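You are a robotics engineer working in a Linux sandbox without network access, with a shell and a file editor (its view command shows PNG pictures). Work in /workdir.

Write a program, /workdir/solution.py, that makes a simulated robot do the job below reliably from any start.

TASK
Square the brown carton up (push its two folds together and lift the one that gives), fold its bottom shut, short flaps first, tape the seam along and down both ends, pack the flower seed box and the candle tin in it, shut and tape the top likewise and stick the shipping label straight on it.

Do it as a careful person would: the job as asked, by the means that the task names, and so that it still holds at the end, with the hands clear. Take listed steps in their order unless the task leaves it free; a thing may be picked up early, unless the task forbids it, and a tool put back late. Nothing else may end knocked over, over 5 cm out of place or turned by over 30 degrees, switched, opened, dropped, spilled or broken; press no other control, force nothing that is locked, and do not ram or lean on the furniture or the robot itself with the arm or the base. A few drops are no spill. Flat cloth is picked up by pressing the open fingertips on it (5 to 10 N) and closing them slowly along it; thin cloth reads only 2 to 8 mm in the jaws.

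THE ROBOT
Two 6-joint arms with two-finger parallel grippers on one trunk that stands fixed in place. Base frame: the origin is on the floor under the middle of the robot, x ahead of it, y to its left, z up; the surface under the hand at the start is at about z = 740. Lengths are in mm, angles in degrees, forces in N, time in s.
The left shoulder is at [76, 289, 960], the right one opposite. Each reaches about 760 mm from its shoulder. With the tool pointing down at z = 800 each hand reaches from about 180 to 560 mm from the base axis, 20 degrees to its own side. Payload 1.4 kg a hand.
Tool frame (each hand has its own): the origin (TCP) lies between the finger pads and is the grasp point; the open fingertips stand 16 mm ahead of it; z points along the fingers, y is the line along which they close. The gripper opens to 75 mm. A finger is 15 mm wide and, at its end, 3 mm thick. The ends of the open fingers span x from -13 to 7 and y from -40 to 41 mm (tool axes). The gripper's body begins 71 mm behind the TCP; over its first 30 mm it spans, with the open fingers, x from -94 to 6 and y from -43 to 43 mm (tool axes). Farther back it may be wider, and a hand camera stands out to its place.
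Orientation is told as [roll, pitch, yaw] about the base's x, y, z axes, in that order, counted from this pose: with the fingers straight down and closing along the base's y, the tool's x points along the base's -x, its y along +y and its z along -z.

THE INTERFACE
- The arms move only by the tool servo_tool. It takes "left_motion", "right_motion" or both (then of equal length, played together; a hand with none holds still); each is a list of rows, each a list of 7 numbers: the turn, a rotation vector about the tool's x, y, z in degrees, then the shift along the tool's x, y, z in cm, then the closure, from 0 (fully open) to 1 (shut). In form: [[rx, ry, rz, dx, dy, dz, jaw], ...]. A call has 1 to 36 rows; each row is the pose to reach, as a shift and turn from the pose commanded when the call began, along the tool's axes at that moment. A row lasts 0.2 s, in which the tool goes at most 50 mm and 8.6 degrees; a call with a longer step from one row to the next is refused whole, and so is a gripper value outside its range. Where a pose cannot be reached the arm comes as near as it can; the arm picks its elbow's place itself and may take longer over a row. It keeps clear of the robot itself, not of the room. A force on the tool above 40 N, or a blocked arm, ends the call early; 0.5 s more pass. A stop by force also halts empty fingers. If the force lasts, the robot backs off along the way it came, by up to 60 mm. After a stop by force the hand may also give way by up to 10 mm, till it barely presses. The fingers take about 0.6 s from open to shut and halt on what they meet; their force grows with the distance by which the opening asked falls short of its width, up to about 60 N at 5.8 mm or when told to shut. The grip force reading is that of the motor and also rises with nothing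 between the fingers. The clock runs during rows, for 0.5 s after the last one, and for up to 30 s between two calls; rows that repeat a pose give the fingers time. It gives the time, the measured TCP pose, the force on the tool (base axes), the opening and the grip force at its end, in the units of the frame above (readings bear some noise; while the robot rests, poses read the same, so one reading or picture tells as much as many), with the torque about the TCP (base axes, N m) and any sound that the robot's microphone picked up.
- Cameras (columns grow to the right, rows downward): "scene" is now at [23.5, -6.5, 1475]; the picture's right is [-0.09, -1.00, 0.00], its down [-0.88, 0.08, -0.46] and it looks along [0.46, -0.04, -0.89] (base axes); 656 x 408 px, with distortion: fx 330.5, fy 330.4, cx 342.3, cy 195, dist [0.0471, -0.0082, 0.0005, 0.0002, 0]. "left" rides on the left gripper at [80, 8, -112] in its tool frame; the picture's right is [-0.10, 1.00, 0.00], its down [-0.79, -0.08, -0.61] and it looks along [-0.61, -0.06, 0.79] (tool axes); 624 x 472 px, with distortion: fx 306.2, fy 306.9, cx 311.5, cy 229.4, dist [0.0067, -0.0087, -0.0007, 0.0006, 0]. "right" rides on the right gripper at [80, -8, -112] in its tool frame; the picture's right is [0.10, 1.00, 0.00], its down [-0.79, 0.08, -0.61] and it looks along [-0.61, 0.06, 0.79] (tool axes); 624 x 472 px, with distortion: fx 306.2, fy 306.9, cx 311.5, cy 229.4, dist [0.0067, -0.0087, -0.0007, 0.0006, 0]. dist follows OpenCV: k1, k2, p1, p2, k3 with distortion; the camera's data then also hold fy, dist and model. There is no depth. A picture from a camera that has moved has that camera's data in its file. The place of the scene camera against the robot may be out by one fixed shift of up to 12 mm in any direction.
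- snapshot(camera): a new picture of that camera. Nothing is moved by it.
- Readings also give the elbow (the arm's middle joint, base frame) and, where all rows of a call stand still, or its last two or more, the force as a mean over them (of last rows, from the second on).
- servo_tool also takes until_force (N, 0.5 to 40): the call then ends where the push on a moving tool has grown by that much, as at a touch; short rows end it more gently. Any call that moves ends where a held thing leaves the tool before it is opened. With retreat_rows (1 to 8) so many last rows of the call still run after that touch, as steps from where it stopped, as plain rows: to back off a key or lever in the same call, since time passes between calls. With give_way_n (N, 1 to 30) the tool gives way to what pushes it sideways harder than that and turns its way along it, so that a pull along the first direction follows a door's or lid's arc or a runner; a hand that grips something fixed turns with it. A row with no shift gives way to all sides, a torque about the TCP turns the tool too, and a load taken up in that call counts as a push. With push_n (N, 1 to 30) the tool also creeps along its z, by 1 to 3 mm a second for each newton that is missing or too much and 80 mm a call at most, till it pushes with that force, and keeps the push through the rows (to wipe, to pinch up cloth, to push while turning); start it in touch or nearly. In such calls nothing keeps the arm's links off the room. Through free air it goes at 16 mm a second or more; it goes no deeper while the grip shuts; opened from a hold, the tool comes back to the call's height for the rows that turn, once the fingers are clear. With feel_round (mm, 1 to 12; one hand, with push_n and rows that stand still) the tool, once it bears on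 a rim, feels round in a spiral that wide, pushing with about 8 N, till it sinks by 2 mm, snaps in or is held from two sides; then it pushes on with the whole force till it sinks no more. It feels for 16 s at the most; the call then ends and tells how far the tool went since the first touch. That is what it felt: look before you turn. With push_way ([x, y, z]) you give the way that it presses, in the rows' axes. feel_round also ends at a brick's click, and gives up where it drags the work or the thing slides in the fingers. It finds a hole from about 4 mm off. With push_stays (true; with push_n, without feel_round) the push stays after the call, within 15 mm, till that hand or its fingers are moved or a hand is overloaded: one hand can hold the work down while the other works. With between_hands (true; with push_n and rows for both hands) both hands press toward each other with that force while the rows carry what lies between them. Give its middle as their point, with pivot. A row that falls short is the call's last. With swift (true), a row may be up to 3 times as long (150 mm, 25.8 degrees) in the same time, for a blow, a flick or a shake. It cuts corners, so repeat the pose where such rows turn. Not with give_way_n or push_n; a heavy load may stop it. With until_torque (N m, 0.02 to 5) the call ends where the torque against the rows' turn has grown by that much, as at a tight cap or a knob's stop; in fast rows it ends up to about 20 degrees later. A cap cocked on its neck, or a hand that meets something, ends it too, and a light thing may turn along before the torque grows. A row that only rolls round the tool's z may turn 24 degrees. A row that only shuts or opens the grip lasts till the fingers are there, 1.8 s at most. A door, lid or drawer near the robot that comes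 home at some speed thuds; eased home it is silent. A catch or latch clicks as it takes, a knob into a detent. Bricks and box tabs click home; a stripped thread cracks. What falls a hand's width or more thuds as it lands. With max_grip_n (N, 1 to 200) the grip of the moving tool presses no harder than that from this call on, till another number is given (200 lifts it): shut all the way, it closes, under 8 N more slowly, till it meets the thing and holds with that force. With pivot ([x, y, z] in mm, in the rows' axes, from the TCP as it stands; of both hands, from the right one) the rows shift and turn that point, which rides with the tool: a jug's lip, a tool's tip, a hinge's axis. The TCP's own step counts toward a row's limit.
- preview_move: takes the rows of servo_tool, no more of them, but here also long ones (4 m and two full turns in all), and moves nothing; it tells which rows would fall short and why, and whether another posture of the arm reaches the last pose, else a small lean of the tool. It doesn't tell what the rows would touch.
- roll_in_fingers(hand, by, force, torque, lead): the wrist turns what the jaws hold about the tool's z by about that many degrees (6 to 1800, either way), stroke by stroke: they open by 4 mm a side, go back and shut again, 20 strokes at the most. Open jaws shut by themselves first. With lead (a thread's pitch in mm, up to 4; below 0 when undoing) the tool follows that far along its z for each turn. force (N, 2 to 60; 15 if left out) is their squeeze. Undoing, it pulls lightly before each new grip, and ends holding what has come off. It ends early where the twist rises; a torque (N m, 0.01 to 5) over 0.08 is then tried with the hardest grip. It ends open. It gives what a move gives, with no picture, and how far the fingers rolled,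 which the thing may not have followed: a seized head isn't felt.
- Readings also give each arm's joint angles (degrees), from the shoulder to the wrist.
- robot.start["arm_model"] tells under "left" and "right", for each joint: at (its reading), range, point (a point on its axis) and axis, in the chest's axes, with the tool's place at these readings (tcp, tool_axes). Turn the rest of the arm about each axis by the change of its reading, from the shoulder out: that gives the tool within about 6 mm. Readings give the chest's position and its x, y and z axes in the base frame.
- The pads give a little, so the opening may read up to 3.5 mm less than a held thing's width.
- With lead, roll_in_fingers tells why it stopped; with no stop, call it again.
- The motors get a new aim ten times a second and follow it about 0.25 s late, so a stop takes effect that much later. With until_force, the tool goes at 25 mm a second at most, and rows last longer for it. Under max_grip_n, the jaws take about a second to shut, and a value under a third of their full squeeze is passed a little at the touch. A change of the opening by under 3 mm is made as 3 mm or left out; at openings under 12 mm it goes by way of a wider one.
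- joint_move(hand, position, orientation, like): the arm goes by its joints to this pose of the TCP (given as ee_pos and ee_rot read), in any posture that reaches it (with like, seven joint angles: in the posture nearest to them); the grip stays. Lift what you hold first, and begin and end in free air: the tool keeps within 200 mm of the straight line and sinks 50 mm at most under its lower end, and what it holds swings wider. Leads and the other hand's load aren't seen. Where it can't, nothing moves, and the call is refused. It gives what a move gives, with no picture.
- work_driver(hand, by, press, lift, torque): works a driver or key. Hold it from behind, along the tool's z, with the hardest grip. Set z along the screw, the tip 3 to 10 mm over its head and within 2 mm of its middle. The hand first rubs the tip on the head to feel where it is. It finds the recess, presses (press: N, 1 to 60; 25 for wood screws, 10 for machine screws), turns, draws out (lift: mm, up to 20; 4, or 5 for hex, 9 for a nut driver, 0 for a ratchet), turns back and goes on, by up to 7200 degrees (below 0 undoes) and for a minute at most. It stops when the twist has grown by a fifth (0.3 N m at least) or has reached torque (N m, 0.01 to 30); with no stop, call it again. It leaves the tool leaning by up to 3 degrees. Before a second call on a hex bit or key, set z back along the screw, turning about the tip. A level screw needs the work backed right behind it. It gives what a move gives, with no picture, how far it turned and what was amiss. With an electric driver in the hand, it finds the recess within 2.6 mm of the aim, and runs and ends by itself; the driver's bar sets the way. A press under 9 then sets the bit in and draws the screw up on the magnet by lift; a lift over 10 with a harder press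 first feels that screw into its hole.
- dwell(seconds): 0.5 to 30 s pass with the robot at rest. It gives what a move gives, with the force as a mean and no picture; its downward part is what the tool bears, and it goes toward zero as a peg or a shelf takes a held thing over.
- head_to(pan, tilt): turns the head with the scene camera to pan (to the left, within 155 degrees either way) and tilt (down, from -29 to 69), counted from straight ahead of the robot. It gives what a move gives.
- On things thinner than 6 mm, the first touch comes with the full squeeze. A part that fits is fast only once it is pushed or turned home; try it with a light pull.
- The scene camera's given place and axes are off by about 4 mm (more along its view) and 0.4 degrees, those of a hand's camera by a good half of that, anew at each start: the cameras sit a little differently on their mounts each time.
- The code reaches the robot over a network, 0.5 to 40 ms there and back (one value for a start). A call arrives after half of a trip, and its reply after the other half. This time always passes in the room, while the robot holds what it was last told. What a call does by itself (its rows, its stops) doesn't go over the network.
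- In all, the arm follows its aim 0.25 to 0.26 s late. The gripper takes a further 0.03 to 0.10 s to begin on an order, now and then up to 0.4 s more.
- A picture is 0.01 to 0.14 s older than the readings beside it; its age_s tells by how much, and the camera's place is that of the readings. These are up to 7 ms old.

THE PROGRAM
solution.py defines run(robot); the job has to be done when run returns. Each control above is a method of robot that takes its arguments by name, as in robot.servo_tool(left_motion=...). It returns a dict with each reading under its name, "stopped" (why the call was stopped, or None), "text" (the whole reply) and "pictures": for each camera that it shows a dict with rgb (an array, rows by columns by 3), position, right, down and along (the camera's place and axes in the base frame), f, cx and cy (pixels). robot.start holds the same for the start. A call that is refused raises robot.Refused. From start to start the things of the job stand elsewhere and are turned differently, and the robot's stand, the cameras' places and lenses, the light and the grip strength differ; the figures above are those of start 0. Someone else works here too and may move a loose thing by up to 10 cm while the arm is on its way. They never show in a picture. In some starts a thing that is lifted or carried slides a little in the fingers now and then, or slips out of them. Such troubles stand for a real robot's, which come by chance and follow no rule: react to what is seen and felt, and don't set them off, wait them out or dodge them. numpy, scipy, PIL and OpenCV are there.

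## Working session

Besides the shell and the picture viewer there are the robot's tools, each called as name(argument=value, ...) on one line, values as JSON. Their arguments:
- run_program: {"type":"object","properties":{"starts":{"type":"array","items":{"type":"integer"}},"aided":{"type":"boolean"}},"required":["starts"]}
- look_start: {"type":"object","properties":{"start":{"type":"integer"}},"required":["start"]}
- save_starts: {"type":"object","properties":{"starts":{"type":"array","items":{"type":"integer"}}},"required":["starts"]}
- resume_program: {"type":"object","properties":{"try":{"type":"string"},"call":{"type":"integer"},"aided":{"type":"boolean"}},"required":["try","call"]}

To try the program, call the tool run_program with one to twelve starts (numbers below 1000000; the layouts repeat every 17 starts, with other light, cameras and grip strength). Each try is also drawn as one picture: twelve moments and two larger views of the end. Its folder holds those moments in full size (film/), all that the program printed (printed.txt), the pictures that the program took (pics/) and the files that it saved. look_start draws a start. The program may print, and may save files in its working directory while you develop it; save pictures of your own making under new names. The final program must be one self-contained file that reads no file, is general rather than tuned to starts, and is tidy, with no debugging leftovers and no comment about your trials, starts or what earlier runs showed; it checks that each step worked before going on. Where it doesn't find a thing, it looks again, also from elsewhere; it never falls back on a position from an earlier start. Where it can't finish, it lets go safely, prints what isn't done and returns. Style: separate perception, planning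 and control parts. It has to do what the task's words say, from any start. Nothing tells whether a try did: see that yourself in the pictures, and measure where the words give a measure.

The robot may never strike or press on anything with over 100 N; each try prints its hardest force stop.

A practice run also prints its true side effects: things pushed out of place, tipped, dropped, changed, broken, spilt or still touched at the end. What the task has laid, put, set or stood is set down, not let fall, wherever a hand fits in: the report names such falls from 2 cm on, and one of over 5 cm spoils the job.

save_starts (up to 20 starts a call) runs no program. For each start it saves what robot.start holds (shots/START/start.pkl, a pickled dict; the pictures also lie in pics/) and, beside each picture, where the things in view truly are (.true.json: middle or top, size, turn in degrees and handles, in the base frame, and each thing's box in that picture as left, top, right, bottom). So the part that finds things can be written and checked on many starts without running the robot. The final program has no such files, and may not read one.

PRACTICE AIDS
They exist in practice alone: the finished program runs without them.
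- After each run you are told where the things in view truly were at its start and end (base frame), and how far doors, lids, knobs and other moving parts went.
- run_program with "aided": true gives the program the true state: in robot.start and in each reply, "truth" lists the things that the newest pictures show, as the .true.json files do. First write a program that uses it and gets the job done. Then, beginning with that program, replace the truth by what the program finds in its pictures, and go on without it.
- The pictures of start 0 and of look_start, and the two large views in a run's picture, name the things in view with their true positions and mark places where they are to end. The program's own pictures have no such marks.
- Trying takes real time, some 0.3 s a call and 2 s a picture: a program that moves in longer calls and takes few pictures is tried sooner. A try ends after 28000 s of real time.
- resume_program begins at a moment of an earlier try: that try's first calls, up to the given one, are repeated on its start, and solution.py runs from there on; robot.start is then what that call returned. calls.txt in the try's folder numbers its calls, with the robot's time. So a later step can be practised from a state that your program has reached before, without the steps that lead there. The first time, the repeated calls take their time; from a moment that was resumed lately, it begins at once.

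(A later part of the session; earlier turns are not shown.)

```bash
cd /workdir && sed -n 1,450p src/e_job.py
```

```text
# ========================================================================================= the job

class Taping:
    """One strip of tape: up the far wall, along the seam and down the near wall, the left hand holding the flaps."""

    def __init__(self, rig, carton, upright, obstacles, laid):
        self.rig, self.carton, self.obstacles = rig, carton, obstacles
        self.top, self.grip, self.bias = SHUT_TOP[upright], GUN_GRIP, np.zeros(3)
        self.stuck_at = LONG / 2 - laid

    def roller(self):
        return apply(inv(self.carton) @ self.rig.right.pose, self.rig.right.point)

    def roll(self, x, z, slope, push=(0, 0, 0), rows=2):
        """Moves the roller, z counted from the top, and steers it back to the seam; gives the sounds heard."""
        heard = len(self.rig.sounds)
        goal = gun_pose(self.carton, self.grip, x + self.bias[0], self.top + z + self.bias[2], slope, self.bias[1])
        self.rig.move(dict(right=goal), 10, 4, rows, push=dict(right=self.carton[:3, :3] @ vec(*push)))
        self.bias[1] = np.clip(self.bias[1] - 0.7 * self.roller()[1], -25, 25)
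        return self.rig.sounds[heard:]

    def hold(self, x, heading, lift):
        rig = self.rig
        block = carton_block(self.carton, self.top + lift - 25)
        rig.travel('left', straddle_pose(self.carton, x, self.top + lift, heading), [*self.obstacles, block], OPENING)
        rig.settle('left', tries=1)
        rig.move(dict(left=straddle_pose(self.carton, x, self.top + 2, heading)), 8, push=dict(left=-13 * Z))

    def let_go(self, heading, *way):
        rig = self.rig
        rig.move(dict(left=shift(0, 0, 6) @ rig.left.goal), rows=4, push=dict(left=0 * Z))
        rig.move(dict(left=[straddle_pose(self.carton, x, self.top + z, heading, y) for x, y, z in way]), 20)
        if rig.held_up('left', 40):
            raise Trouble('the left hand does not get clear')

    def start(self, empty):
        """Brings the roller over the far end and sees where it truly is, as the gun sags and slides in the fingers."""
        rig = self.rig
        block = carton_block(self.carton, self.top + 50)
        rig.travel('right', gun_pose(self.carton, self.grip, 150, self.top + 25, 62), [*self.obstacles, block], gentle=True)
        rig.settle('right')
        view = rig.look(with_loads=True)
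        gun = rig.right.pose @ inv(self.grip)
        off = find_roller(view, empty, gun)
        if off is None:
            raise Trouble('the tape gun does not sit well in the hand')
        self.grip = slid_grip(self.grip, off @ gun[:3, 2])
        rig.right.point = apply(inv(self.grip), ROLLER)

    def far_wall(self):
        self.rig.move(dict(right=gun_pose(self.carton, self.grip, 142, self.top - 50, FAR_SLOPE)), 15)
        self.rig.settle('right')
        self.roll(122, -52, FAR_SLOPE, rows=3)
        self.roll(125, -52, FAR_SLOPE, (-4.5, 0, 0), 4)
        for z in (-42, -32, -22, -12):
            self.roll(125, z, FAR_SLOPE, (-4.5, 0, 0))
        self.bias[0] = np.clip(self.roller()[0] - 122.5, -12, 12)
        self.roll(127, -10, FAR_SLOPE, rows=4)
        self.roll(127, 16, FAR_SLOPE)

    def set_down(self, force):
        """Sets the roller on the top, a little before the tape's end."""
        x = self.stuck_at = float(np.clip(self.stuck_at + 12, -76, 102))
        self.roll(x, 16, top_slope(x))
        self.roll(x, 9, top_slope(x))
        self.roll(x, 9, top_slope(x), (0, 0, -force), 4)
        self.bias[2] = np.clip(self.roller()[2] - self.top - 7.5, -6, 6)
        return x

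    def along(self, x, end):
        """Rolls along the top; where no tape is heard to come off for a while, it goes back and presses harder."""
        force = 5.0
        while x > end:
            x = max(x - 12, end)
            if 'rip' in self.roll(x, 9, top_slope(x), (-1, 0, -force)):
                self.stuck_at = x
            elif self.stuck_at - x > 45:
                force += 2
                if force > 11:
                    raise Trouble('the tape does not come off the roll')
                self.roll(x, 18, top_slope(x), rows=3)
                x = self.set_down(force)
        return x

    def near_wall(self, slope):
        """Rolls down the near wall and tilts the gun till its blade cuts the tape."""
        self.rig.press(2, left=self.carton[:3, :3] @ vec(-3, 0, -13))
        self.bias[2] = np.clip(self.roller()[2] - self.top - 7.5, -8, 8)
        self.roll(-102, 16, slope, rows=4)
        for x, z in ((-133, 16), (-133, -17), (-120, -17)):
            self.roll(x, z, slope)
        heard = self.roll(-123, -18, slope, (4.5, 0, 0), 4)
        for z, tilt in [(z, 0) for z in (-26, -35, -44, -53, -60)] + [(-60, tilt) for tilt in range(4, 25, 4)]:
            heard += self.roll(-123, z, slope + tilt, (4.5, 0, 0))
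            if 'snap' in heard and (z < -40 or heard.count('rip') > 2):
                break
        self.roll(-140, z + 5, slope + tilt, rows=4)
        self.rig.move(dict(right=gun_pose(self.carton, self.grip, -160, self.top + 40, min(slope + tilt, 60))), 20)

    def lay(self, near_slope):
        """Lays the strip, or what is missing of it."""
        if self.stuck_at > 44:
            self.hold(-25, -35, 75)
            if self.stuck_at > 100:
                self.far_wall()
            x = self.along(self.set_down(5), 58)
            self.let_go(-35, (-35, 30, 24), (-35, 60, 38), (-20, 150, 80))
        else:
            x = self.set_down(5)
        x = self.along(x, -76)
        self.hold(58, -65, 35)
        self.along(x, -100)
        self.near_wall(near_slope)
        self.let_go(-65, (30, 100, 70))


class Job:
    """The steps of the job. Each looks first, acts if it has to, and is called again till it sees its aim reached."""
    HEAD = (-14, 54)
    STATES = dict(lying=(lying_shape, (85,), (10,), 160), inverted=(standing_shape(False), None, (3, 10, 10, 10), 256),
                  tumbled=(tumbled_shape, (), (), 230), upright=(standing_shape(True), None, (3, 10, 10, 10), 182))

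    def __init__(self, robot):
        self.rig = Rig(robot)
        self.items = make_items()
        self.poster, self.left_edge = on_table(640, -150, 0), 330.0
        self.feeder = self.gun = self.gun_home = self.table = self.places = self.view = None
        self.state, self.carton, self.clutter = 'flat', None, []
        self.flaps = (0, 0, 0)
        self.holding, self.rest, self.label_hand = {}, dict(PARK), None
        self.squeeze = 15.0
        self.strips = 0

    def steps(self):
        box, tin = self.items
        return [('look over the table', self.survey), ('calibrate', self.calibrate), ('plan the places', self.plan_places),
                (f'set the {box.name} aside', lambda: self.set_aside(box)), (f'set the {tin.name} aside', lambda: self.set_aside(tin)),
                ('bring the carton within reach', self.fetch), ('calibrate at the work place', self.calibrate),
                ('square the carton up', self.square), ('stand it bottom up', self.invert),
                ('fold the bottom shut', lambda: self.fold_end(False)), ('tape the bottom', lambda: self.tape_end(False)),
                ('turn the carton over', self.turn_over),
                (f'pack the {box.name}', lambda: self.pack(box)), (f'pack the {tin.name}', lambda: self.pack(tin)),
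                ('fold the top shut', lambda: self.fold_end(True)), ('tape the top', lambda: self.tape_end(True)),
                ('stick the label on', self.label)]

    # What is in the way, and looking.

    @property
    def tall(self):
        return [*poster_blocks(self.poster), wall_block(self.left_edge)]

    def carton_blocks(self):
        if self.carton is None:
            return []
        if self.state == 'flat':
            return [Block(self.carton.frame, (-112, -127, 0), (262, 127, 12))]
        height = self.STATES[self.state][3]
        if self.state in ('lying', 'tumbled'):
            half = 115 if self.state == 'lying' else 80
            return [Block(self.carton.frame, (-128, -half, 0), (128, half, height))]
        return [carton_block(self.carton.frame, height - 76 * (1 - sincos(min(self.flaps))[1]))]

    def in_transit(self):
        return [LOW_THINGS, *self.tall, *self.carton_blocks()]

    def fixtures(self):
        return [*self.tall, *feeder_blocks(self.feeder), *gun_blocks(self.gun), *self.clutter, *BODY]

    def at_table(self, but=None):
        loose = [item.block() for item in self.items if item is not but and not item.packed]
        return [*self.fixtures(), *loose]

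    def go(self, hand, goal, gap=None, gentle=False):
        """Travels to a pose; the other arm makes way if it has to."""
        try:
            self.rig.travel(hand, goal, self.in_transit(), gap, gentle)
        except OutOfReach:
            self.park(OTHER[hand])
            self.rig.travel(hand, goal, self.in_transit(), gap, gentle)

    def park(self, *hands):
        for hand in sorted(hands or HANDS, key=lambda hand: -self.rig.arm[hand].goal[2, 3]):
            if apart(self.rig.arm[hand].goal, self.rest[hand]) > 40:
                self.view = None
                self.rig.travel(hand, self.rest[hand], self.in_transit(), gentle=self.rig.arm[hand].gripping)

    def overview(self):
        self.park()
        if self.view is None:
            self.view = self.rig.look()
        return self.view

    def find(self, name, finder, least=0.45):
        """Looks for a thing: from the head as it stands, then with the head turned."""
        seen = finder(self.overview())
        if seen.quality < least:
            for head in (self.HEAD, (12, 56), (-35, 52), (-10, 66)):
                self.rig.robot.head_to(pan=head[0], tilt=head[1])
                seen = finder(self.rig.look())
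                if seen.quality >= least:
                    break
            self.rig.robot.head_to(pan=self.HEAD[0], tilt=self.HEAD[1])
            self.view = None
        if seen.quality < least:
            raise Trouble(f'the {name} is not to be seen')
        return seen

    def observe(self, *states):
        """Finds the carton and tells in which of these states it is."""
        fits = {}

        def finder(view):
            for state in states:
                if state == 'flat':
                    fits[state] = find_flat_carton(view)
                    continue
                shape, extra, spread, _ = self.STATES[state]
                yaws, extra = (range(-120, 60, 12), (90, *self.flaps)) if extra is None else (range(-48, 49, 12), extra)
                fits[state] = find_carton(view, shape, self.carton.frame, yaws, extra, spread)
            return fits[max(states, key=lambda state: fits[state].pixels * (1.01 if state == self.state else 1))]

        self.carton = self.find('carton', finder)
        self.state = next(state for state in states if fits[state] is self.carton)
        return self.state

    def confirm(self):
        """With the hands about to touch the carton, checks that it still is where it was seen."""
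        seen, view = self.carton, self.rig.look()
        shape = flat_shape if self.state == 'flat' else lambda: self.STATES[self.state][0](*seen.extra)
        if Match(view, shape, seen.frame, 40).share_seen(shape(), seen.frame) < 0.4:
            return
        now = refine(view, shape, seen.frame)
        if now.quality < 0.3 or apart(now.frame, seen.frame) > 16:
            raise Trouble('the carton has been moved')

    def approach(self, hand, name, shape, frame, ready, gap):
        """Goes to a pose in a thing's frame and looks at the thing from there; gives the thing's frame."""
        for _ in range(3):
            self.go(hand, frame @ ready, gap)
            self.rig.settle(hand)
            seen = refine(self.rig.look(hand), shape, frame, margin=60)
            if seen.quality < 0.4:
                break
            found = pose(seen.frame[:3, 3], frame[:3, :3]) if shape is tin_shape else seen.frame
            if apart(found, frame) < 18:
                return found
            frame = found
        raise Trouble(f'the {name} has been moved')

    def descend(self, hand, name, shape, frame, grip):
        """Lowers the open hand round a thing, with a last look before the fingers pass its top."""
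        rig = self.rig
        rig.move({hand: shift(0, 0, 34) @ frame @ grip}, 15)
        rig.settle(hand, tries=1)
        seen = refine(rig.look(hand), shape, frame)
        if seen.quality < 0.35 or apart(seen.frame @ grip, frame @ grip, 0) > 12:
            raise Trouble(f'the {name} has been moved')
        for height in (11, 0):
            rig.move({hand: shift(0, 0, height) @ frame @ grip}, 10)
            if rig.arm[hand].lag[2] < -9:
                raise Trouble(f'the {hand} hand has come down on something')

    # Getting ready.

    def survey(self):
        self.rig.robot.head_to(pan=self.HEAD[0], tilt=self.HEAD[1])
        self.observe('flat')
        self.find_surroundings()
        return True

    def find_surroundings(self):
        poster = find_poster(self.overview())
        self.poster = poster.frame if poster.quality > 0.35 else self.poster
        self.left_edge = max(self.left_edge, find_left_edge(self.overview()))
        roll = find_spare_roll(self.overview())
        self.clutter = roll_blocks(roll.frame) if roll.quality > 0.4 else []

    def calibrate(self):
        rig = self.rig
        self.observe('flat')
        before, views = self.carton.frame, []
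        for hand in HANDS:
            for goal in viewing_poses(rig.arm[hand], apply(before, (75, 0, 10)), [*self.in_transit(), *BODY], 5):
                try:
                    rig.travel(hand, goal, self.in_transit(), OPENING)
                except OutOfReach:
                    continue
                views.append(rig.look(hand))
            self.park()
        self.observe('flat')
        if apart(self.carton.frame, before) > 4:
            raise Trouble('the carton has been moved')
        calibration, agreeing = rig.calibration.extended([self.overview(), *views], before)
        if min(agreeing.count(hand) for hand in HANDS) < 3:
            raise Trouble('the pictures of the carton do not agree')
        rig.calibration = calibration
        for arm in rig.arm.values():
            arm.calibrate(calibration)
        self.view.T = calibration.camera(self.view)
        return True

    def plan_places(self):
        self.observe('flat')
        self.feeder = self.find('shipping label', find_feeder).frame
        self.gun = self.find('tape gun', find_gun).frame
        for item in self.items:
            item.frame = self.find(item.name, item.find).frame
        self.find_surroundings()
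        loose = [apply(item.frame, item.shape()['thing'][0]) for item in self.items]
        self.table = TableMap(self.overview(), [apply(self.carton.frame, flat_shape()['card'][0]), *loose], feeder_blocks(self.feeder)[1])
        self.places = Places(self.rig.arm, self.table, self.fixtures(), self.items)
        return True

    # The two things to be packed.

    def best_grip(self, hand, item, leans, rolls):
        """The best grip with the opening of the jaws for it, and its comfort."""
        grips = item.grips(leans, rolls)
        options = [[item.frame @ grip, item.frame @ above(grip)] for grip, _, _ in grips]
        obstacles = [TABLE_TOP, *self.at_table(item), *(self.carton_blocks() if self.state != 'flat' else [])]
        for gap in (OPENING, item.size[1] + 15):
            best, ease = best_of(self.rig.arm[hand], options, [0.05 * lean + 0.3 * abs(roll) for _, lean, roll in grips], gap, obstacles)
            if ease > 5:
                break
        return (grips[best][0], gap), ease

    def pick(self, hand, item, grip, gap):
        rig = self.rig
        item.frame = self.approach(hand, item.name, item.shape, item.frame, above(grip), gap)
        self.descend(hand, item.name, item.shape, item.frame, grip)
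        if abs(rig.grip(hand, item.force) - item.size[1] + 1.5) > 6:
            raise Trouble(f'the {item.name} is not between the fingers')
        self.holding[hand] = item, grip
        rig.arm[hand].carry(carried_balls(grip, item.balls()))
        rig.move({hand: shift(0, 0, 100) @ item.frame @ grip}, 15)

    def release(self, hand, gap):
        self.rig.jaws(hand, gap, 5)
        self.rig.arm[hand].carry()
        del self.holding[hand]

    def free_spot(self, hand, item, grip):
        """A frame at the left of the table where this grip can set the thing down and the left hand take it again."""
        others = [other.frame[:3, 3] for other in self.items if other is not item and not other.packed]
        spots = [vec(x, y, TABLE) for x in range(240, 541, 20) for y in np.arange(self.places.busy_to + 25, 420, 20)]
        spots = [p for p in spots if all(math.dist(p, other) > 110 for other in others)]
        spots = sorted(spots, key=lambda p: 0.1 * math.dist(p[:2], (360, 220)) - min(self.table.room(p[None])[0], 60))[:40]
        frames = np.array([on_table(p[0], p[1], yaw) for p in spots for yaw in range(-180, 180, 20)])
        obstacles, balls = [TABLE_TOP, *self.at_table(item)], hand_balls(OPENING)
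        down = comfort(self.rig.arm[hand], frames @ grip, balls, obstacles)
        again = np.max([comfort(self.rig.left, frames @ g, balls, obstacles) for g, _, _ in item.grips([item.lean], [0])[::3 if len(item.headings) > 2 else 1]], 0)
        room = np.minimum(self.table.room(frames[:, :3, 3]), 60)
        return frames[np.argmax(2 * np.minimum(down, 10) + 2 * np.minimum(again, 10) + 0.5 * room - 0.002 * np.arange(len(frames)))]

    def put_down(self, hand):
        rig = self.rig
        item, grip = self.holding[hand]
        spot = self.free_spot(hand, item, grip)
        self.go(hand, shift(0, 0, 90) @ spot @ grip, gentle=True)
        rig.move({hand: shift(0, 0, 15) @ spot @ grip}, 15)
        rig.settle(hand)
        rig.move({hand: shift(0, 0, -1) @ spot @ grip}, 5)
        self.release(hand, OPENING)
        item.frame = spot
        rig.move({hand: shift(0, 0, 80) @ spot @ grip}, 20)

    def move_item(self, item):
        choices = {hand: self.best_grip(hand, item, range(0, 51, 10), (0, -10, 10, -20, 20)) for hand in HANDS}
        hand = 'left' if choices['left'][1] > min(choices['right'][1], 4) - 1 else 'right'
        self.pick(hand, item, *choices[hand][0])
        self.put_down(hand)

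    def set_aside(self, item):
        item.frame = self.find(item.name, item.find).frame
        if item.frame[1, 3] > self.places.busy_to and self.best_grip('left', item, [item.lean], [0])[1] > 5:
            return True
        self.move_item(item)
        return False

    def pack(self, item):
        rig = self.rig
        self.observe('upright')
        if item.packed:
            seen = item.find(self.overview())
            inside = seen.frame is None or np.all(np.abs(apply(inv(self.carton.frame), seen.frame[:3, 3])[:2]) < (125, 100))
            item.packed = inside or seen.quality < 0.5
            return item.packed
        if not self.relocate(self.places.top_across):
            return False
        item.frame = self.find(item.name, item.find).frame
        grip, ease = self.best_grip('left', item, [item.lean], [0])
        if ease < 2:
            self.move_item(item)
            return False
        self.pick('left', item, *grip)
        way = [reach_in(facing(self.carton.frame, -90), *point) for point in item.way]
        self.go('left', way[0], gentle=True)
        rig.settle('left')
        self.confirm()
        for goal in way[1:]:
            rig.move(dict(left=goal), 10, 3)
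            if rig.held_up('left', 14):
                raise Trouble(f'the {item.name} does not go in')
        self.release('left', item.size[1] + 7)
        item.packed = True
        rig.move(dict(left=way[-2::-1]), 12, 3)
        return False

    # From a flat carton to a tube that stands bottom up.

    def ready_to_square(self):
        frame = self.carton.frame
        room = comfort(self.rig.right, lift_pose(frame, 275, 0), hand_balls(7), self.at_table())
        return apart(frame, self.places.flat, 200) < (32 if room > 1 else 12)

    def fetch(self):
        """Drags the flat carton to its place with the fingertips, keeping away from the back of the table."""
        rig = self.rig
        self.observe('flat')
        start, goal = self.carton.frame, self.places.flat
        if self.ready_to_square():
            return True
        touches = plan_drag(rig.arm, start, goal, self.at_table())

        def at(frame, z):
            return {hand: drag_pose(rig.arm[hand], frame, spot, z, pitch) for hand, (spot, pitch) in touches.items()}

        if len(touches) == 1:
            goal = pose(blend(start, goal, 0.45)[:3, 3], start[:3, :3])
            way = line(start, goal, 10)
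        else:
            beyond = blend(start, goal, 1 + min(12 / apart(start, goal, 0), 1.2))
            near, far = sorted((start, beyond), key=lambda frame: frame[0, 3])
            bend = blend(on_table(near[0, 3], far[1, 3], yaw_of(goal)), near, 0.25)
            way = line(start, bend, 10, 2.5) + line(bend, beyond, 10, 2.5)
        for hand, ready in at(start, 60).items():
            self.go(hand, ready, 0)
        rig.move(at(start, 22), 15)
        rig.settle(*touches)
        self.confirm()
        rig.move(at(start, 8), rows=4, push=dict.fromkeys(touches, -(8 - 2 * len(touches)) * Z))
        rig.play({hand: [at(frame, 8)[hand] for frame in way] for hand in touches})
        rig.press(2, **dict.fromkeys(touches, 0 * Z))
        self.carton.frame = goal
        rig.move(at(goal, 70), 20)
        return False

    def square(self):
        """Pushes the two folds together, lifts the one that gives and bends the tube past square, as it springs back."""
        rig = self.rig
```

```bash
cd /workdir && sed -n 451,900p src/e_job.py
```

```text
        if self.observe('flat', 'lying') == 'lying':
            corner, flat = self.carton.extra[0], self.carton.frame @ spin(-90)
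            if corner > 80:
                return True
        elif not self.fetch():
            return False
        else:
            corner, flat = 0.0, self.carton.frame
        styles = list(product((45, 38, 52), (0, 12, 24, -12), (0, -15, -30)))
        options = [[stop_pose(flat, u, z, style) for u, z in ((-132, 60), (-113, 1), (-150, 3))] for style in styles]
        costs = [0.1 * abs(tilt - 45) + 0.05 * abs(heading) + 0.05 * abs(v) for tilt, heading, v in styles]
        style = styles[best_of(rig.left, options, costs, 0, self.at_table())[0]]
        along = flat[:3, 0]

        def stop(u, z):
            return stop_pose(flat, u, z, style)

        def begin(out):
            return arc_pose(flat, corner - 8, 150, out) if corner else lift_pose(flat, 267 + out / 4, 2 * out - 28)

        self.go('left', stop(-132, 60), 0)
        self.go('right', begin(45), 7)
        rig.move(dict(left=stop(-127, 12), right=begin(20)), 15)
        rig.settle(*HANDS)
        self.confirm()
        rig.move(dict(left=stop(-127, 0), right=begin(20 if corner else 13.5)), 3, push=dict(left=-2 * Z, right=-1 * Z))
        if not corner:
            rig.move(dict(left=stop(-113, 1), right=lift_pose(flat, 264, -1)), rows=6,
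                     push=dict(left=6 * along - 4 * Z, right=-6 * along - 2 * Z))
            rig.move(dict(left=stop(-113, 1), right=lift_pose(flat, 264, 10)), rows=4,
                     push=dict(left=self.squeeze * (along - 0.35 * Z), right=-self.squeeze * along))
            self.squeeze = min(self.squeeze + 4, 27)
        for angle, force in ((12, 12), (25, 6), (45, 3), (70, 1), (90, 0)):
            if angle > corner:
                rig.move(dict(left=stop(-113, 1), right=arc_pose(flat, angle, np.interp(angle, (45, 90), (150, 143)))), 10,
                         push=dict(left=force * along - 4 * Z, right=-force * along))
        rig.move(dict(right=arc_pose(flat, 95, 141, 6)), rows=3, push=dict(right=-4 * Z))
        rig.move(dict(left=stop(-113, 2)), push=dict(left=0 * Z))
        rig.move(dict(left=stop(-150, 3)), 8)
        rig.move(dict(left=[stop(-190, 90), stop(-260, 150)]), 25)
        for angle in (110, 125, 137):
            rig.move(dict(right=arc_pose(flat, angle, 143)), 8, push=dict(right=-4 * Z if angle < 120 else -3 * Z))
        rig.dwell(17)
        rig.move(dict(right=[arc_pose(flat, angle, 143) for angle in (130, 115, 100, 90)]), 10, push=dict(right=-1 * Z))
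        rig.move(dict(right=[arc_pose(flat, 80, 170), lift_pose(flat, 200, 200)]), 10, push=dict(right=0 * Z))
        self.state, self.carton.frame = 'lying', flat @ spin(90)
        return False

    def tip_up(self, goal, far, height):
        """Pinches the upper flap and tips the carton onto its far end; the flap stays in the hand."""
        rig = self.rig
        tipping = Tipping(self.carton.frame, goal, far, height)
        self.go('right', flap_ready(tipping.frame, height, 55), 45)
        rig.move(dict(right=flap_ready(tipping.frame, height, 7)))
        rig.settle('right')
        self.confirm()
        rig.move(dict(right=[flap_ready(tipping.frame, height, 7, 55), tipping.at(0)]), 15)
        if not 1.5 < rig.grip('right', 15) < 7:
            raise Trouble('the flap is not between the fingers')
        rig.play(dict(right=[tipping.at(share) for share in np.linspace(0, 1, 25)[1:]]))
        rig.move(dict(right=shift(0, 0, -20) @ tipping.at(1)), 4)

    def flap_ease(self, hand, poses):
        return comfort(self.rig.arm[hand], poses, hand_balls(35), [*self.tall, *BODY])

    def off_flap(self, hand, grip):
        return grip @ OFF_FLAP[self.flap_ease(hand, grip @ OFF_FLAP).clip(max=12).argmax()]

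    def leave_flap(self, hand):
        self.rig.jaws(hand, 25)
        self.rig.move({hand: self.off_flap(hand, self.rig.arm[hand].goal)}, 20)

    def invert(self):
        if self.observe('lying', 'inverted') == 'inverted':
            return True
        self.tip_up(self.places.bottom_across @ spin(90), LONG_TIP, SHORT + CARD / 2)
        self.state, self.carton.frame = 'inverted', self.places.bottom_across
        self.leave_flap('right')
        return False

    # Shutting an end.

    @property
    def leans(self):
        """How far the two long flaps were last seen to lean in."""
        return [angle if angle > 7 else 0.0 for angle in self.carton.extra[2:]]

    def relocate(self, place):
        """Tells whether the carton is at a place; if not, takes it there by a standing flap."""
        rig, start = self.rig, self.carton.frame
        if apart(start, facing(place, yaw_of(start))) < 22:
            return True
        turn = wrap(yaw_of(place) - yaw_of(start), 180)
        goals = [pose(place[:3, 3], start[:3, :3] @ rz(a)) for a in (turn, turn - math.copysign(180, turn)) if abs(a) < 120]
        choices = list(product(goals, flap_grips(self.state == 'upright', self.leans)))
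        ways = np.array([[blend(start, goal, share) @ grip for share in np.linspace(0, 1, 7)] for goal, grip in choices])
        ends = ways[:, [0, -1], None] @ OFF_FLAP
        ease = {hand: np.minimum(self.flap_ease(hand, ways).min(1), self.flap_ease(hand, ends).max(2).min(1)) for hand in HANDS}
        hand = max(HANDS, key=lambda hand: ease[hand].max())
        goal, grip = choices[ease[hand].argmax()]
        self.go(hand, self.off_flap(hand, start @ grip), 35)
        rig.settle(hand)
        self.confirm()
        rig.move({hand: start @ grip}, 15)
        if not 1.5 < rig.grip(hand, 15) < 7:
            raise Trouble('the flap is not between the fingers')
        rig.play({hand: [frame @ grip for frame in line(start, goal, 10, 4.5)]})
        self.carton.frame = goal
        self.leave_flap(hand)
        return False

    def fold(self, fold):
        """Folds two facing flaps at once and holds them a while, as the creases set slowly; gives the angle reached."""
        rig = self.rig
        for hand in HANDS[::-1]:
            self.go(hand, fold.ready(hand), fold.gap(hand, -15))
        rig.settle(*HANDS, tries=1)
        self.confirm()
        rig.move({hand: fold.at(hand, -12) for hand in HANDS})
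        rig.settle(*HANDS)
        rig.move({hand: fold.at(hand, 0) for hand in HANDS}, rows=2)
        marks = [a for a in (0, 20, 35, 50, 65, 90, 115, 140) if a < fold.end - 8] + [fold.end]
        push = {hand: (4.5 if fold.short else 7) * fold.way(hand, 0) for hand in HANDS}
        for begin, end in zip(marks, marks[1:]):
            angles = np.linspace(begin, end, int((end - begin) / 5) + 1)[1:]
            push = {hand: rotv(side * (end - begin) * fold.frame[:3, 0]) @ push[hand] for hand, side in SIDE.items()}
            rig.play({hand: [fold.at(hand, a) for a in angles] for hand in HANDS}, {hand: fold.gap(hand, angles) for hand in HANDS}, push)
            behind = rig.insist({hand: fold.way(hand, end) for hand in HANDS}, 9 if fold.short or end > 65 else 14)
            push = {hand: arm.push for hand, arm in rig.arm.items()}
            if behind > (22 if end > 150 else 14):
                end -= behind
                break
        else:
            rig.dwell(20 if fold.short else 6)
        back = np.linspace(end, min(end, max(end / 2, 70)) - 5, 9)[1:]
        rig.play({hand: [fold.at(hand, a) for a in back] for hand in HANDS}, push=dict(left=0 * Z, right=0 * Z))
        rig.move({hand: fold.ready(hand) if end > 60 else shift(0, 0, 45) @ rig.arm[hand].goal for hand in HANDS}, 20)
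        return end

    def fold_end(self, upright):
        self.observe('upright' if upright else 'inverted')
        across, along = (self.places.top_across, self.places.top_along) if upright else (self.places.bottom_across, self.places.bottom_along)
        if self.flaps[1] > 45 and min(self.leans) > 25:
            return True
        if self.relocate(along if self.flaps[0] else across):
            fold = Folding(self.carton.frame, not self.flaps[0], upright, self.leans if self.flaps[0] else (0, 0))
            reached = self.fold(fold)
            if fold.short:
                self.flaps = (88 * (reached == fold.end), 0, 0)
            else:
                self.flaps = (88, 0.55 * reached, 0.55 * reached) if reached > 12 else (0, 0, 0)
            self.strips = 0
        return False

    def gun_stop(self):
        """The place beside the carton where the gun is turned upright and level again."""
        return on_table(390, self.carton.frame[1, 3] - 250, 0)

    def gun_ease(self, frames):
        return comfort(self.rig.right, shift(0, 0, 35) @ np.array(frames) @ GUN_GRIP, GUN_IN_HAND, [*self.tall, *self.carton_blocks(), *BODY])

    def gun_way(self):
        """Hand poses that carry the gun level and low from its place toward the carton."""
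        frames = np.array([self.gun_home, *line(self.gun_home, self.gun_stop(), 12, 2)])
        ease = self.gun_ease(frames)
        return list(shift(0, 0, 35) @ frames[:1 + np.argmax(np.r_[ease[1:] < min(ease[0], 6) - 1, True])] @ self.holding['right'][1])

    def handy_near(self, gun):
        """The frame next to this one in which the gun is easiest to take."""
        steps = np.array(list(product((-18, 0, 18), (-18, 0, 18), range(-16, 17, 8))), float)
        frames = [on_table(*(place_of(gun) + step)) for step in steps]
        return frames[np.argmax(np.minimum(self.gun_ease(frames), 14) - 0.1 * np.linalg.norm(steps, axis=1))]

    def drag_gun(self, goal):
        """Drags the gun by its handle toward a frame, as far as one grip allows."""
        rig = self.rig
        frames = np.array([shift(0, 0, 80) @ self.gun, self.gun, *line(self.gun, goal, 8, 3)])
        ease = {hand: comfort(arm, frames @ HANDLE_GRIPS[:, None], hand_balls(55), [*self.tall, *self.carton_blocks(), *BODY])
                for hand, arm in rig.arm.items()}
        least = {hand: np.minimum.accumulate(ease[hand].clip(max=14), 1) for hand in HANDS}
        worth = {hand: least[hand].clip(min=0).mean(1) - 20 * np.abs(HANDLE_GRIPS[:, 2, 1]) for hand in HANDS}
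        hand = max(HANDS[::-1], key=lambda hand: worth[hand].max())
        i = worth[hand].argmax()
        grip, way = HANDLE_GRIPS[i], frames[2:][least[hand][i, 2:] > 2]
        if not len(way):
            raise Trouble('the tape gun is out of reach')
        self.grip_gun(hand, grip, 18)
        rig.move({hand: way[-1] @ grip}, 8, 3)
        rig.insist({hand: unit(rig.arm[hand].lag)}, 8)
        rig.press(2, **{hand: 0 * Z})
        rig.jaws(hand, 55)
        rig.move({hand: shift(0, 0, 80) @ way[-1] @ grip}, 20)

    def fetch_gun(self):
        """Tells whether the gun lies so that it can be taken for taping; if not, drags it nearer."""
        self.gun = self.find('tape gun', find_gun).frame
        if self.gun_home is None:
            self.gun_home = self.handy_near(self.gun)
        if self.gun_ease(self.gun) > min(self.gun_ease(self.gun_home) - 5, 7):
            return True
        self.drag_gun(self.gun_home)
        return False

    def grip_gun(self, hand, grip, force):
        rig = self.rig
        self.gun = self.approach(hand, 'tape gun', gun_shape, self.gun, shift(0, 0, 80) @ grip, 55)
        self.descend(hand, 'tape gun', gun_shape, self.gun, grip)
        rig.settle(hand, tries=1)
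        if not 12 < rig.grip(hand, force) < 32:
            raise Trouble('the tape gun is not between the fingers')

    def take_gun(self):
        rig = self.rig
        self.grip_gun('right', GUN_GRIP, 200)
        self.holding['right'] = None, GUN_GRIP
        back = inv(GUN_GRIP)
        rig.right.carry(carried_balls(GUN_GRIP, GUN_BALLS), (*apply(back, (20, -5, 28)), 4.3), apply(back, ROLLER))
        rig.move(dict(right=shift(0, 0, 35) @ self.gun @ GUN_GRIP), 7)

    def carry_gun(self, way):
        """Joins a low way at its nearest pose and follows it."""
        rig = self.rig
        first = np.argmin([apart(rig.right.goal, T) for T in way])
        obstacles = [TABLE_TOP, *self.tall, *feeder_blocks(self.feeder), *self.carton_blocks()]
        rig.travel('right', way[first], obstacles, gentle=True)
        rig.play(dict(right=way[first:]))

    def put_gun_back(self):
        rig = self.rig
        goal = self.gun_home @ self.holding['right'][1]
        self.carry_gun(self.gun_way()[::-1])
        if rig.right.lag[2] > -6:
            rig.settle('right')
        rig.move(dict(right=shift(0, 0, -1) @ goal), 5)
        rig.right.carry()
        rig.move(dict(right=goal), rows=2)
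        self.release('right', 45)
        self.gun = self.gun_home
        rig.move(dict(right=shift(0, 0, 80) @ goal), 20)

    def tape_end(self, upright):
        self.observe('upright' if upright else 'inverted')
        carton, empty = facing(self.carton.frame, 0), self.overview()
        laid = tape_length(empty, carton, SHUT_TOP[upright]) if self.strips and min(self.carton.extra[2:]) > 65 else 0
        if not self.fetch_gun():
            return False
        if laid > LONG + 35 and apart(self.gun, self.gun_home) < 25:
            return True
        if self.strips > 3:
            raise Trouble('the tape does not hold')
        self.take_gun()
        if laid <= LONG + 35:
            self.carry_gun(self.gun_way())
            taping = Taping(self.rig, carton, upright, [LOW_THINGS, *self.tall], laid)
            taping.start(empty)
            self.holding['right'] = None, taping.grip
            self.confirm()
            self.strips += 1
            self.flaps = (88, 75, 75)
            taping.lay(NEAR_SLOPE - 4 * (laid > LONG))
            self.flaps = (88, 90, 90)
        self.put_gun_back()
        return False

    # Turning the carton over.

    def clasp(self, carton, z, tilt):
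        """Takes the carton's near end between a pad of each hand."""
        rig = self.rig
        for hand in HANDS[::-1]:
            self.go(hand, pads(carton, -88, z + 80, 55, 18)[hand], OPENING)
        rig.move(pads(carton, -88, z, tilt, 12), 15)
        rig.settle(*HANDS)
        self.confirm()
        rig.move(pads(carton, -88, z, tilt, -2), rows=3)
        rig.move(pads(carton, -88, z, tilt), rows=4, push={hand: -4 * side * carton[:3, 1] for hand, side in SIDE.items()})

    def unclasp(self, carton, x, z, tilt):
        self.rig.move(pads(carton, x, z, tilt, 3), rows=4, push=dict(left=0 * Z, right=0 * Z))
        self.rig.move(pads(carton, x, z + 7, tilt, 15), 10)
        self.rig.move(pads(carton, x - 10, z + 62, min(tilt, 70), 30), 20)

    def slide(self, goal):
        """Slides the shut carton over the table."""
        start = facing(self.carton.frame, 0)
        self.clasp(start, 60, 50)
        way = [pads(frame, -88, 60, 50) for frame in line(start, goal, 8, 3)]
        self.rig.play({hand: [poses[hand] for poses in way] for hand in HANDS})
        self.carton.frame = goal
        self.unclasp(goal, -88, 60, 50)

    def tumble(self):
        """Lifts the carton by one end, so that it swings onto the other."""
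        carton = facing(self.carton.frame, 0)
        self.clasp(carton, 115, 35)
        for where in TUMBLE:
            self.rig.move(pads(carton, *where), 8, 3)
        self.state, self.carton.frame = 'tumbled', carton @ shift(35, 0, 0)
        self.unclasp(carton, 25, 198, 80)

    def turn_over(self):
        self.flaps = (0, 0, 0) if self.state == 'upright' else self.flaps
        state = self.observe(*dict(inverted=('inverted',), tumbled=('tumbled', 'inverted'), upright=('upright', 'tumbled'))[self.state])
        if state == 'inverted':
            self.tumble()
        elif state == 'tumbled':
            middle, place = self.places.bottom_along, self.places.top_across
            self.tip_up(middle, CLOSED_END, LONG + CARD / 2)
            grip = inv(middle) @ self.rig.right.goal
            self.state, self.carton.frame = 'upright', place
            self.rig.play(dict(right=[frame @ grip for frame in line(middle, place, 10, 4.5)]))
            self.leave_flap('right')
        return state == 'upright'

    # The label.

    def room_for_label(self):
        """The nearest place for the carton at which it is not in the way of the hand that takes the label."""
        carton = facing(self.carton.frame, 0)

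        def worth(aside):
            frame = shift(0, aside, 0) @ carton
            ease = min(plan_label(self.rig.arm, self.feeder, shift(0, short, 0) @ frame, self.tall)[0] for short in (0, -20 * np.sign(aside)))
            room = min(block.distance(apply(frame, patch((-115, -80), (115, 80)))).min() for block in self.fixtures())
            return ease + min(room - 15, 0) - 0.01 * abs(aside) - 6 * bool(aside)

        return shift(0, max((0, *range(-150, -29, 20), *range(30, 151, 20)), key=worth), 0) @ carton

    def take_label(self):
        """Pinches the label where it overhangs its feeder and peels it off."""
        rig = self.rig
        self.feeder = self.find('shipping label', find_feeder).frame
        place = self.room_for_label()
        if apart(place, self.carton.frame, 0) > 1:
            return self.slide(place)
        _, hand, style = plan_label(rig.arm, self.feeder, place, self.tall)
        self.feeder = self.approach(hand, 'shipping label', feeder_shape, self.feeder, label_pose(BASE, -90, FEEDER_TOP + 75, 45, style), 26)
        edge = find_label(rig.look(hand), self.feeder) @ shift(-57, 0, FEEDER_TOP)
        rig.move({hand: [label_pose(edge, -35, 30, 34, style), label_pose(edge, -24, 7, 30, style)]}, 20)
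        rig.settle(hand)
        rig.move({hand: label_pose(edge, 0, 5, 27, style)}, 8)
        if rig.grip(hand, 15) > 3.5:
            rig.jaws(hand, 26)
            rig.move({hand: label_pose(edge, -30, 7, 30, style)}, 8)
            raise Trouble('the fingers hold more than the label')
        rig.move({hand: [label_pose(edge, x, z, 30, style) for x, z in PEEL]}, 6)
        rig.arm[hand].carry(np.array([(0, 0, 60, 45.0)]))
        self.label_hand = hand, style
        self.rest[hand] = label_pose(on_table(420, place[1, 3] + 330 * SIDE[hand], 0), 0, 240, 30, style)

    def lay_label(self):
        """Lowers the hanging label onto the top; the other hand pins it while the first lets go, then dabs it down."""
        rig = self.rig
        hand, style = self.label_hand
        other, spot = OTHER[hand], label_spot(self.carton.frame, hand)
        over = spot @ shift(-49, 0, 0)

        def dab(x, y, z):
            return fingertip(spot, (x, y, z), dipped(70 * SIDE[hand], 62))

        def press(x, y):
            rig.move({other: [dab(x, y, 20), dab(x, y, 0)]}, 10)
            rig.press(**{other: -5 * Z})

        def lift():
            rig.press(2, **{other: 0 * Z})
            rig.move({other: shift(0, 0, 20) @ rig.arm[other].goal}, 12)

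        self.go(hand, label_pose(over, 0, 95, 30, style), gentle=True)
        rig.settle(hand)
        self.confirm()
        rig.move({hand: label_pose(over, 0, 17, 30, style)}, 6)
        rig.arm[hand].carry()
        self.rest, self.label_hand = dict(PARK), None
        rig.travel(other, dab(35, 0, 40), self.in_transit(), 0)
        rig.settle(other)
        press(35, 0)
        rig.jaws(hand, 14)
        rig.move({hand: [label_pose(over, x, z, 30, style) for x, z in ((-10, 16), (-20, 15), (-35, 18))]}, 5)
        rig.move({hand: shift(-10, 60 * SIDE[hand], 35) @ rig.arm[hand].goal}, 12)
        self.park(hand)
        for x, y in ((10, 0), (-15, 0), (-42, 22), (-42, -22), (45, -22), (45, 22)):
            lift()
            press(x, y)
        lift()

    def label(self):
        self.observe('upright')
        carton = facing(self.carton.frame, 0)
        stuck = search(self.overview(), label_shape(SHUT_TOP[True]), [carton @ shift(x, y, 0) for x in range(-40, 41, 10) for y in range(-50, 51, 10)])
        x, y, yaw = place_of(inv(carton) @ stuck.frame)
        if stuck.quality > 0.5 and abs(x) < 70 and abs(y) < 60:
            if abs(wrap(yaw, 180)) > 8:
                print('the label is not straight')
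            return True
        self.lay_label() if self.label_hand else self.take_label()
        return False

    # Getting out of trouble.

    def withdraw(self):
        """Lifts the hands clear of the work and sets down what they hold."""
        rig = self.rig
        for hand, arm in rig.arm.items():
            if hand in self.holding and (arm.width < 8 or not arm.gripping):
                self.release(hand, OPENING)
            if apart(arm.pose, self.rest[hand]) > 60:
                arm.goal, arm.push = arm.pose, np.zeros(3)
                keep = hand in self.holding or self.rest[hand] is not PARK[hand]
                rig.move({hand: arm.pose}, rows=4, gaps=None if keep else {hand: max(arm.gap, min(arm.width + 12, OPENING))})
                rig.move({hand: shift(0, 0, 50) @ arm.goal @ shift(0, 0, -30)}, 15)
        for hand, (item, _) in list(self.holding.items()):
            self.put_down(hand) if item else self.put_gun_back()
        self.view = None
        self.park()

    def attempt(self, step):
        troubles = 0
        for _ in range(9):
            try:
                if step():
                    return True
            except Trouble as trouble:
                print('trouble:', trouble)
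                troubles += 1
                for _ in range(3):
                    try:
                        self.withdraw()
                        break
                    except Trouble as more:
                        print('trouble:', more)
                if troubles > 4:
                    break
        return False


def run(robot):
    job = Job(robot)
    steps = job.steps()
    for i, (_, step) in enumerate(steps):
        if not job.attempt(step):
            print('not done:', '; '.join(name for name, _ in steps[i:]))
            return
    print('done')
```

```bash
cd /workdir && cat dev/mk.sh dev/lg.sh dev/rl.sh; cat dev/ed.py; cat dev/off.py; ls dev tmp | head -120; cat dev/f_dev.py 2>/dev/null
```

```text
#!/bin/bash
# mk.sh last verbose_steps(comma list) [resume pkl] [extra.py] | mk.sh final
cd /workdir
if [ "$1" = final ]; then cat src/[a-e]_*.py > solution.py; else
(cat src/[a-e]_*.py; echo "LAST, VERBOSE, RESUME = $1, [$2], '/workdir/runs/$3'"; cat dev/wrap.py $4) > solution.py; fi
python3 -m py_compile solution.py; python3 -m pyflakes solution.py 2>/dev/null | head
#!/bin/bash
# lg.sh run [from step] [to step]: compact log
awk -v a="${2:-0}" -v b="${3:-99}" '/== step/{s=$5} s>=a && s<=b' /workdir/runs/$1*/log.txt | sed -E 's/ +/ /g; s/\[ /[/g; s/\. / /g; s/\.\]/]/g' | awk '{k=$0; sub(/^[0-9]+ [0-9]+s /,"",k); if(k!=p) print; p=k}' | cut -c1-200
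#!/bin/bash
/workdir/dev/lg.sh $1 $2 $2 | grep -E ' roll |!!' | awk '{$1="";$2="";$3=""; print}' | sed -E 's/^ +//; s/ \[/[/; s/-0([] ])/0\1/g' | tr '\n' ';' | cut -c1-${3:-2600}; echo
def sub(f,a,b,n=1):
    s=open(f).read(); assert s.count(a)>=1,(f,a); assert n==0 or s.count(a)==n,(a,s.count(a)); open(f,'w').write(s.replace(a,b))
def between(f,a,b,new):
    s=open(f).read(); i=s.index(a); j=s.index(b,i+1); open(f,'w').write(s[:i]+new+s[j:])
A,B,C,D,E=['/workdir/src/'+x for x in ('a_geometry.py','b_perception.py','c_planning.py','d_control.py','e_job.py')]
W='/workdir/dev/wrap.py'
import pickle, json, glob, sys, os, time
for f in sorted(glob.glob('/workdir/src/[a-e]_*.py')): exec(compile(open(f).read(), f, 'exec'))
exec(open('/workdir/dev/model.py').read())
np.set_printoptions(precision=1,suppress=True,linewidth=170)
M={h:ArmModel(MODEL[h],vec(0.1,0,960.1)) for h in HANDS}
_b=open('/workdir/dev/base.py').read(); exec(_b[_b.index('def loadpic'):])
def draw(v,items,zoom=1,box=None):
    im=cv2.resize(v.rgb,None,fx=zoom,fy=zoom,interpolation=cv2.INTER_CUBIC)
    for layers,frame in items:
        for kind,solids in layers.items():
            m=np.zeros(im.shape[:2],np.uint8)
            for s in solids: cv2.fillConvexPoly(m,cv2.convexHull((((v.project(apply(frame,s))+.5)*zoom-.5)*16).astype(np.int32)),1,shift=4)
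            im[(m-cv2.erode(m,np.ones((3,3),np.uint8),borderValue=1))>0]=dict(card=(255,0,0),thing=(0,0,255),green=(255,255,0)).get(kind,(255,0,255))
    if box is not None: im=im[int(box[1]*zoom):int(box[3]*zoom),int(box[0]*zoom):int(box[2]*zoom)]
    return im.copy()
def crop(v,layers,frame,size=330,pad=12):
    p=v.project(apply(frame,np.vstack([s for ss in layers.values() for s in ss]))); c=(p.min(0)+p.max(0))/2; r=np.ptp(p,axis=0).max()/2+pad
    lo=np.maximum(c-r,0); return draw(v,[(layers,frame)],size/2/r,(*lo,*(lo+2*r)))
class _Un(pickle.Unpickler):
    def persistent_load(s, n): return None if n in ('robot', 'None') else globals()[n]
def loadjob(f): return _Un(open('/workdir/runs/' + f, 'rb')).load()[2]
def sceneview(job, f):
    v = View(loadpic('/workdir/runs/' + f), 'scene'); v.T = job.rig.calibration.camera(v); return v
def calviews(run):
    """batches of (views, true flat carton frame) of a run"""
    import re
    job = loadjob(run + '/state0.pkl'); d = f'/workdir/runs/{run}/pics/'
    mount = {h: inv(job.rig.arm[h].reading) @ View(loadpic(d + f'000_{h}.png'), h).told for h in HANDS}
    fs = sorted(glob.glob(d + '*.png'), key=lambda f: int(os.path.basename(f).split('_')[0]))[3:]
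    kinds = ''.join(os.path.basename(f).split('_')[1][0] for f in fs); out = []
    truths = []
    for l in open(f'/workdir/runs/{run}/log.txt'):
        m = re.search(r'c\[(-?\d+), (-?\d+), \d+\] y(-?\d+)', l)
        if m: last = [float(x) for x in m.groups()]
        if ' add ' in l: truths.append(last)
    for m, t in zip(re.finditer('l{3,}r{3,}s', kinds), truths):
        vs = []
        for f in fs[m.start():m.end()]:
            n = os.path.basename(f)[:-4].split('_')[1]; v = View(loadpic(f), n)
            if n != 'scene': v.tool = v.told @ inv(mount[n])
            vs.append(v)
        out.append((vs[-1:] + vs[:-1], on_table(*t)))
    return job, out
def picat(run, call):
    """file of the last picture taken up to that call"""
    n = sum(1 for l in open(f'/workdir/runs/{run}/calls.txt') if l.split()[0].isdigit() and int(l.split()[0]) <= call and 'snapshot' in l)
    fs = sorted(glob.glob(f'/workdir/runs/{run}/pics/*.png'), key=lambda f: int(os.path.basename(f).split('_')[0]))
    total = sum('snapshot' in l for l in open(f'/workdir/runs/{run}/calls.txt'))
    return fs[len(fs) - 1 - (total - n)][len('/workdir/runs/'):]
def handview(job, run, call):
    f = picat(run, call); n = os.path.basename(f)[:-4].split('_')[1]; v = View(loadpic('/workdir/runs/' + f), n)
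    if n != 'scene':
        j0 = loadjob(run + '/state0.pkl')
        v.tool = v.told @ inv(inv(j0.rig.arm[n].reading) @ View(loadpic(f'/workdir/runs/{run}/pics/000_{n}.png'), n).told)
    v.T = job.rig.calibration.camera(v); return v
dev:
b.sh
base.py
base_old.py
cam.py
ctl.py
ctl0.py
dbg.py
dry.py
ed.py
exp1.py
exp10.py
exp11.py
exp12.py
exp13.py
exp14.py
exp15.py
exp16.py
exp17.py
exp18.py
exp19.py
exp2.py
exp20.py
exp21.py
exp22.py
exp23.py
exp24.py
exp25.py
exp26.py
exp27.py
exp28.py
exp29.py
exp3.py
exp30.py
exp4.py
exp5.py
exp6.py
exp7.py
exp8.py
exp9.py
exp9b.py
kin.py
kin_old.py
lg.sh
lib1.py
mk.sh
model.py
off.py
per.py
plan.py
rl.sh
show.py
wrap.py
x_body.py
x_fold.py
x_gun.py
x_once.py
x_probe.py

tmp:
D.pkl
a.png
an1.py
an10.py
an11.py
an12.py
an13.py
an14.py
an15.py
an2.py
an3.py
an4.py
an5.py
an6.py
an7.py
an8.py
an9.py
b.png
bd.py
bd2.py
cal.pkl
cal1.py
cal2.py
cal3.pkl
cal3.py
cal4.py
cal5.pkl
cal5.py
cal6.py
cal7.py
cal8.py
cal9.py
cl.py
d1.py
d2.py
d3.py
d4.py
dr.py
e1.py
e2.py
e3.py
e4.py
e5.py
e6.py
lay.pkl
lay.py
mont.py
mont0.png
mont1.png
mont2.png
o.png
p1.py
p2.py
p3.py
pl.py
r1.py
r2.py
r3.py
r4.py
r5.py
```

```bash
cd /workdir && cat src/a_geometry.py | sed -n 1,251p | grep -n "def \|class \|^[A-Z]" ; ls runs | tail -30
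```

```text
3:The parts: geometry, perception, planning, control, and the job itself. Lengths are in mm, angles in
20:TABLE = 740.0
21:HANDS = ('left', 'right')
22:SIDE = dict(left=1, right=-1)
23:OTHER = dict(left='right', right='left')
24:OPENING = 75.0
25:X, Y, Z = np.eye(3)
26:BASE = np.eye(4)
29:class Trouble(Exception):
33:def vec(*a):
37:def unit(v):
42:def sincos(a):
46:def wrap(a, period=360):
50:def rotv(v):
55:def logr(R):
60:def rx(a):
64:def ry(a):
68:def rz(a):
72:def pose(p, R):
79:def inv(T):
83:def apply(T, points):
87:def shift(x, y, z):
91:def spin(yaw):
95:def on_table(x, y, yaw):
99:def yaw_of(T):
103:def place_of(T):
107:def facing(T, yaw, period=180):
112:def apart(A, B, reach=100.0):
117:def nudge(T, six):
121:def difference(A, B):
127:def from_rpy(r):
131:def to_rpy(R):
135:def aim(z, x_hint):
142:def blend(A, B, s):
147:def line(A, B, step=40.0, turn=7.0, rows=0):
154:def corners(low, high):
158:def cylinder(x, y, radius, low, high):
163:class ArmModel:
168:    def __init__(self, model, chest):
188:    def chain(self, q):
195:        def dip(a):
210:    def fk(self, q):
213:    def ik(self, T):
232:    def jacobian(self, q, at=(0, 0, 0)):
238:    def torques(self, q, force, at=(0, 0, 0)):
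242:    def margin(self, q):
245:    def changed(self, move, extra):
073_start19
074_start19
074_start20
074_start22
074_start24
074_start25
074_start30
075_start30
076_start22
077_start26
077_start27
077_start28
077_start29
077_start31
077_start32
077_start33
077_start36
077_start37
078_start32
079_start32
080_start27
081_start39
081_start44
081_start47
081_start48
081_start49
081_start50
081_start53
081_start54
082_start14
```

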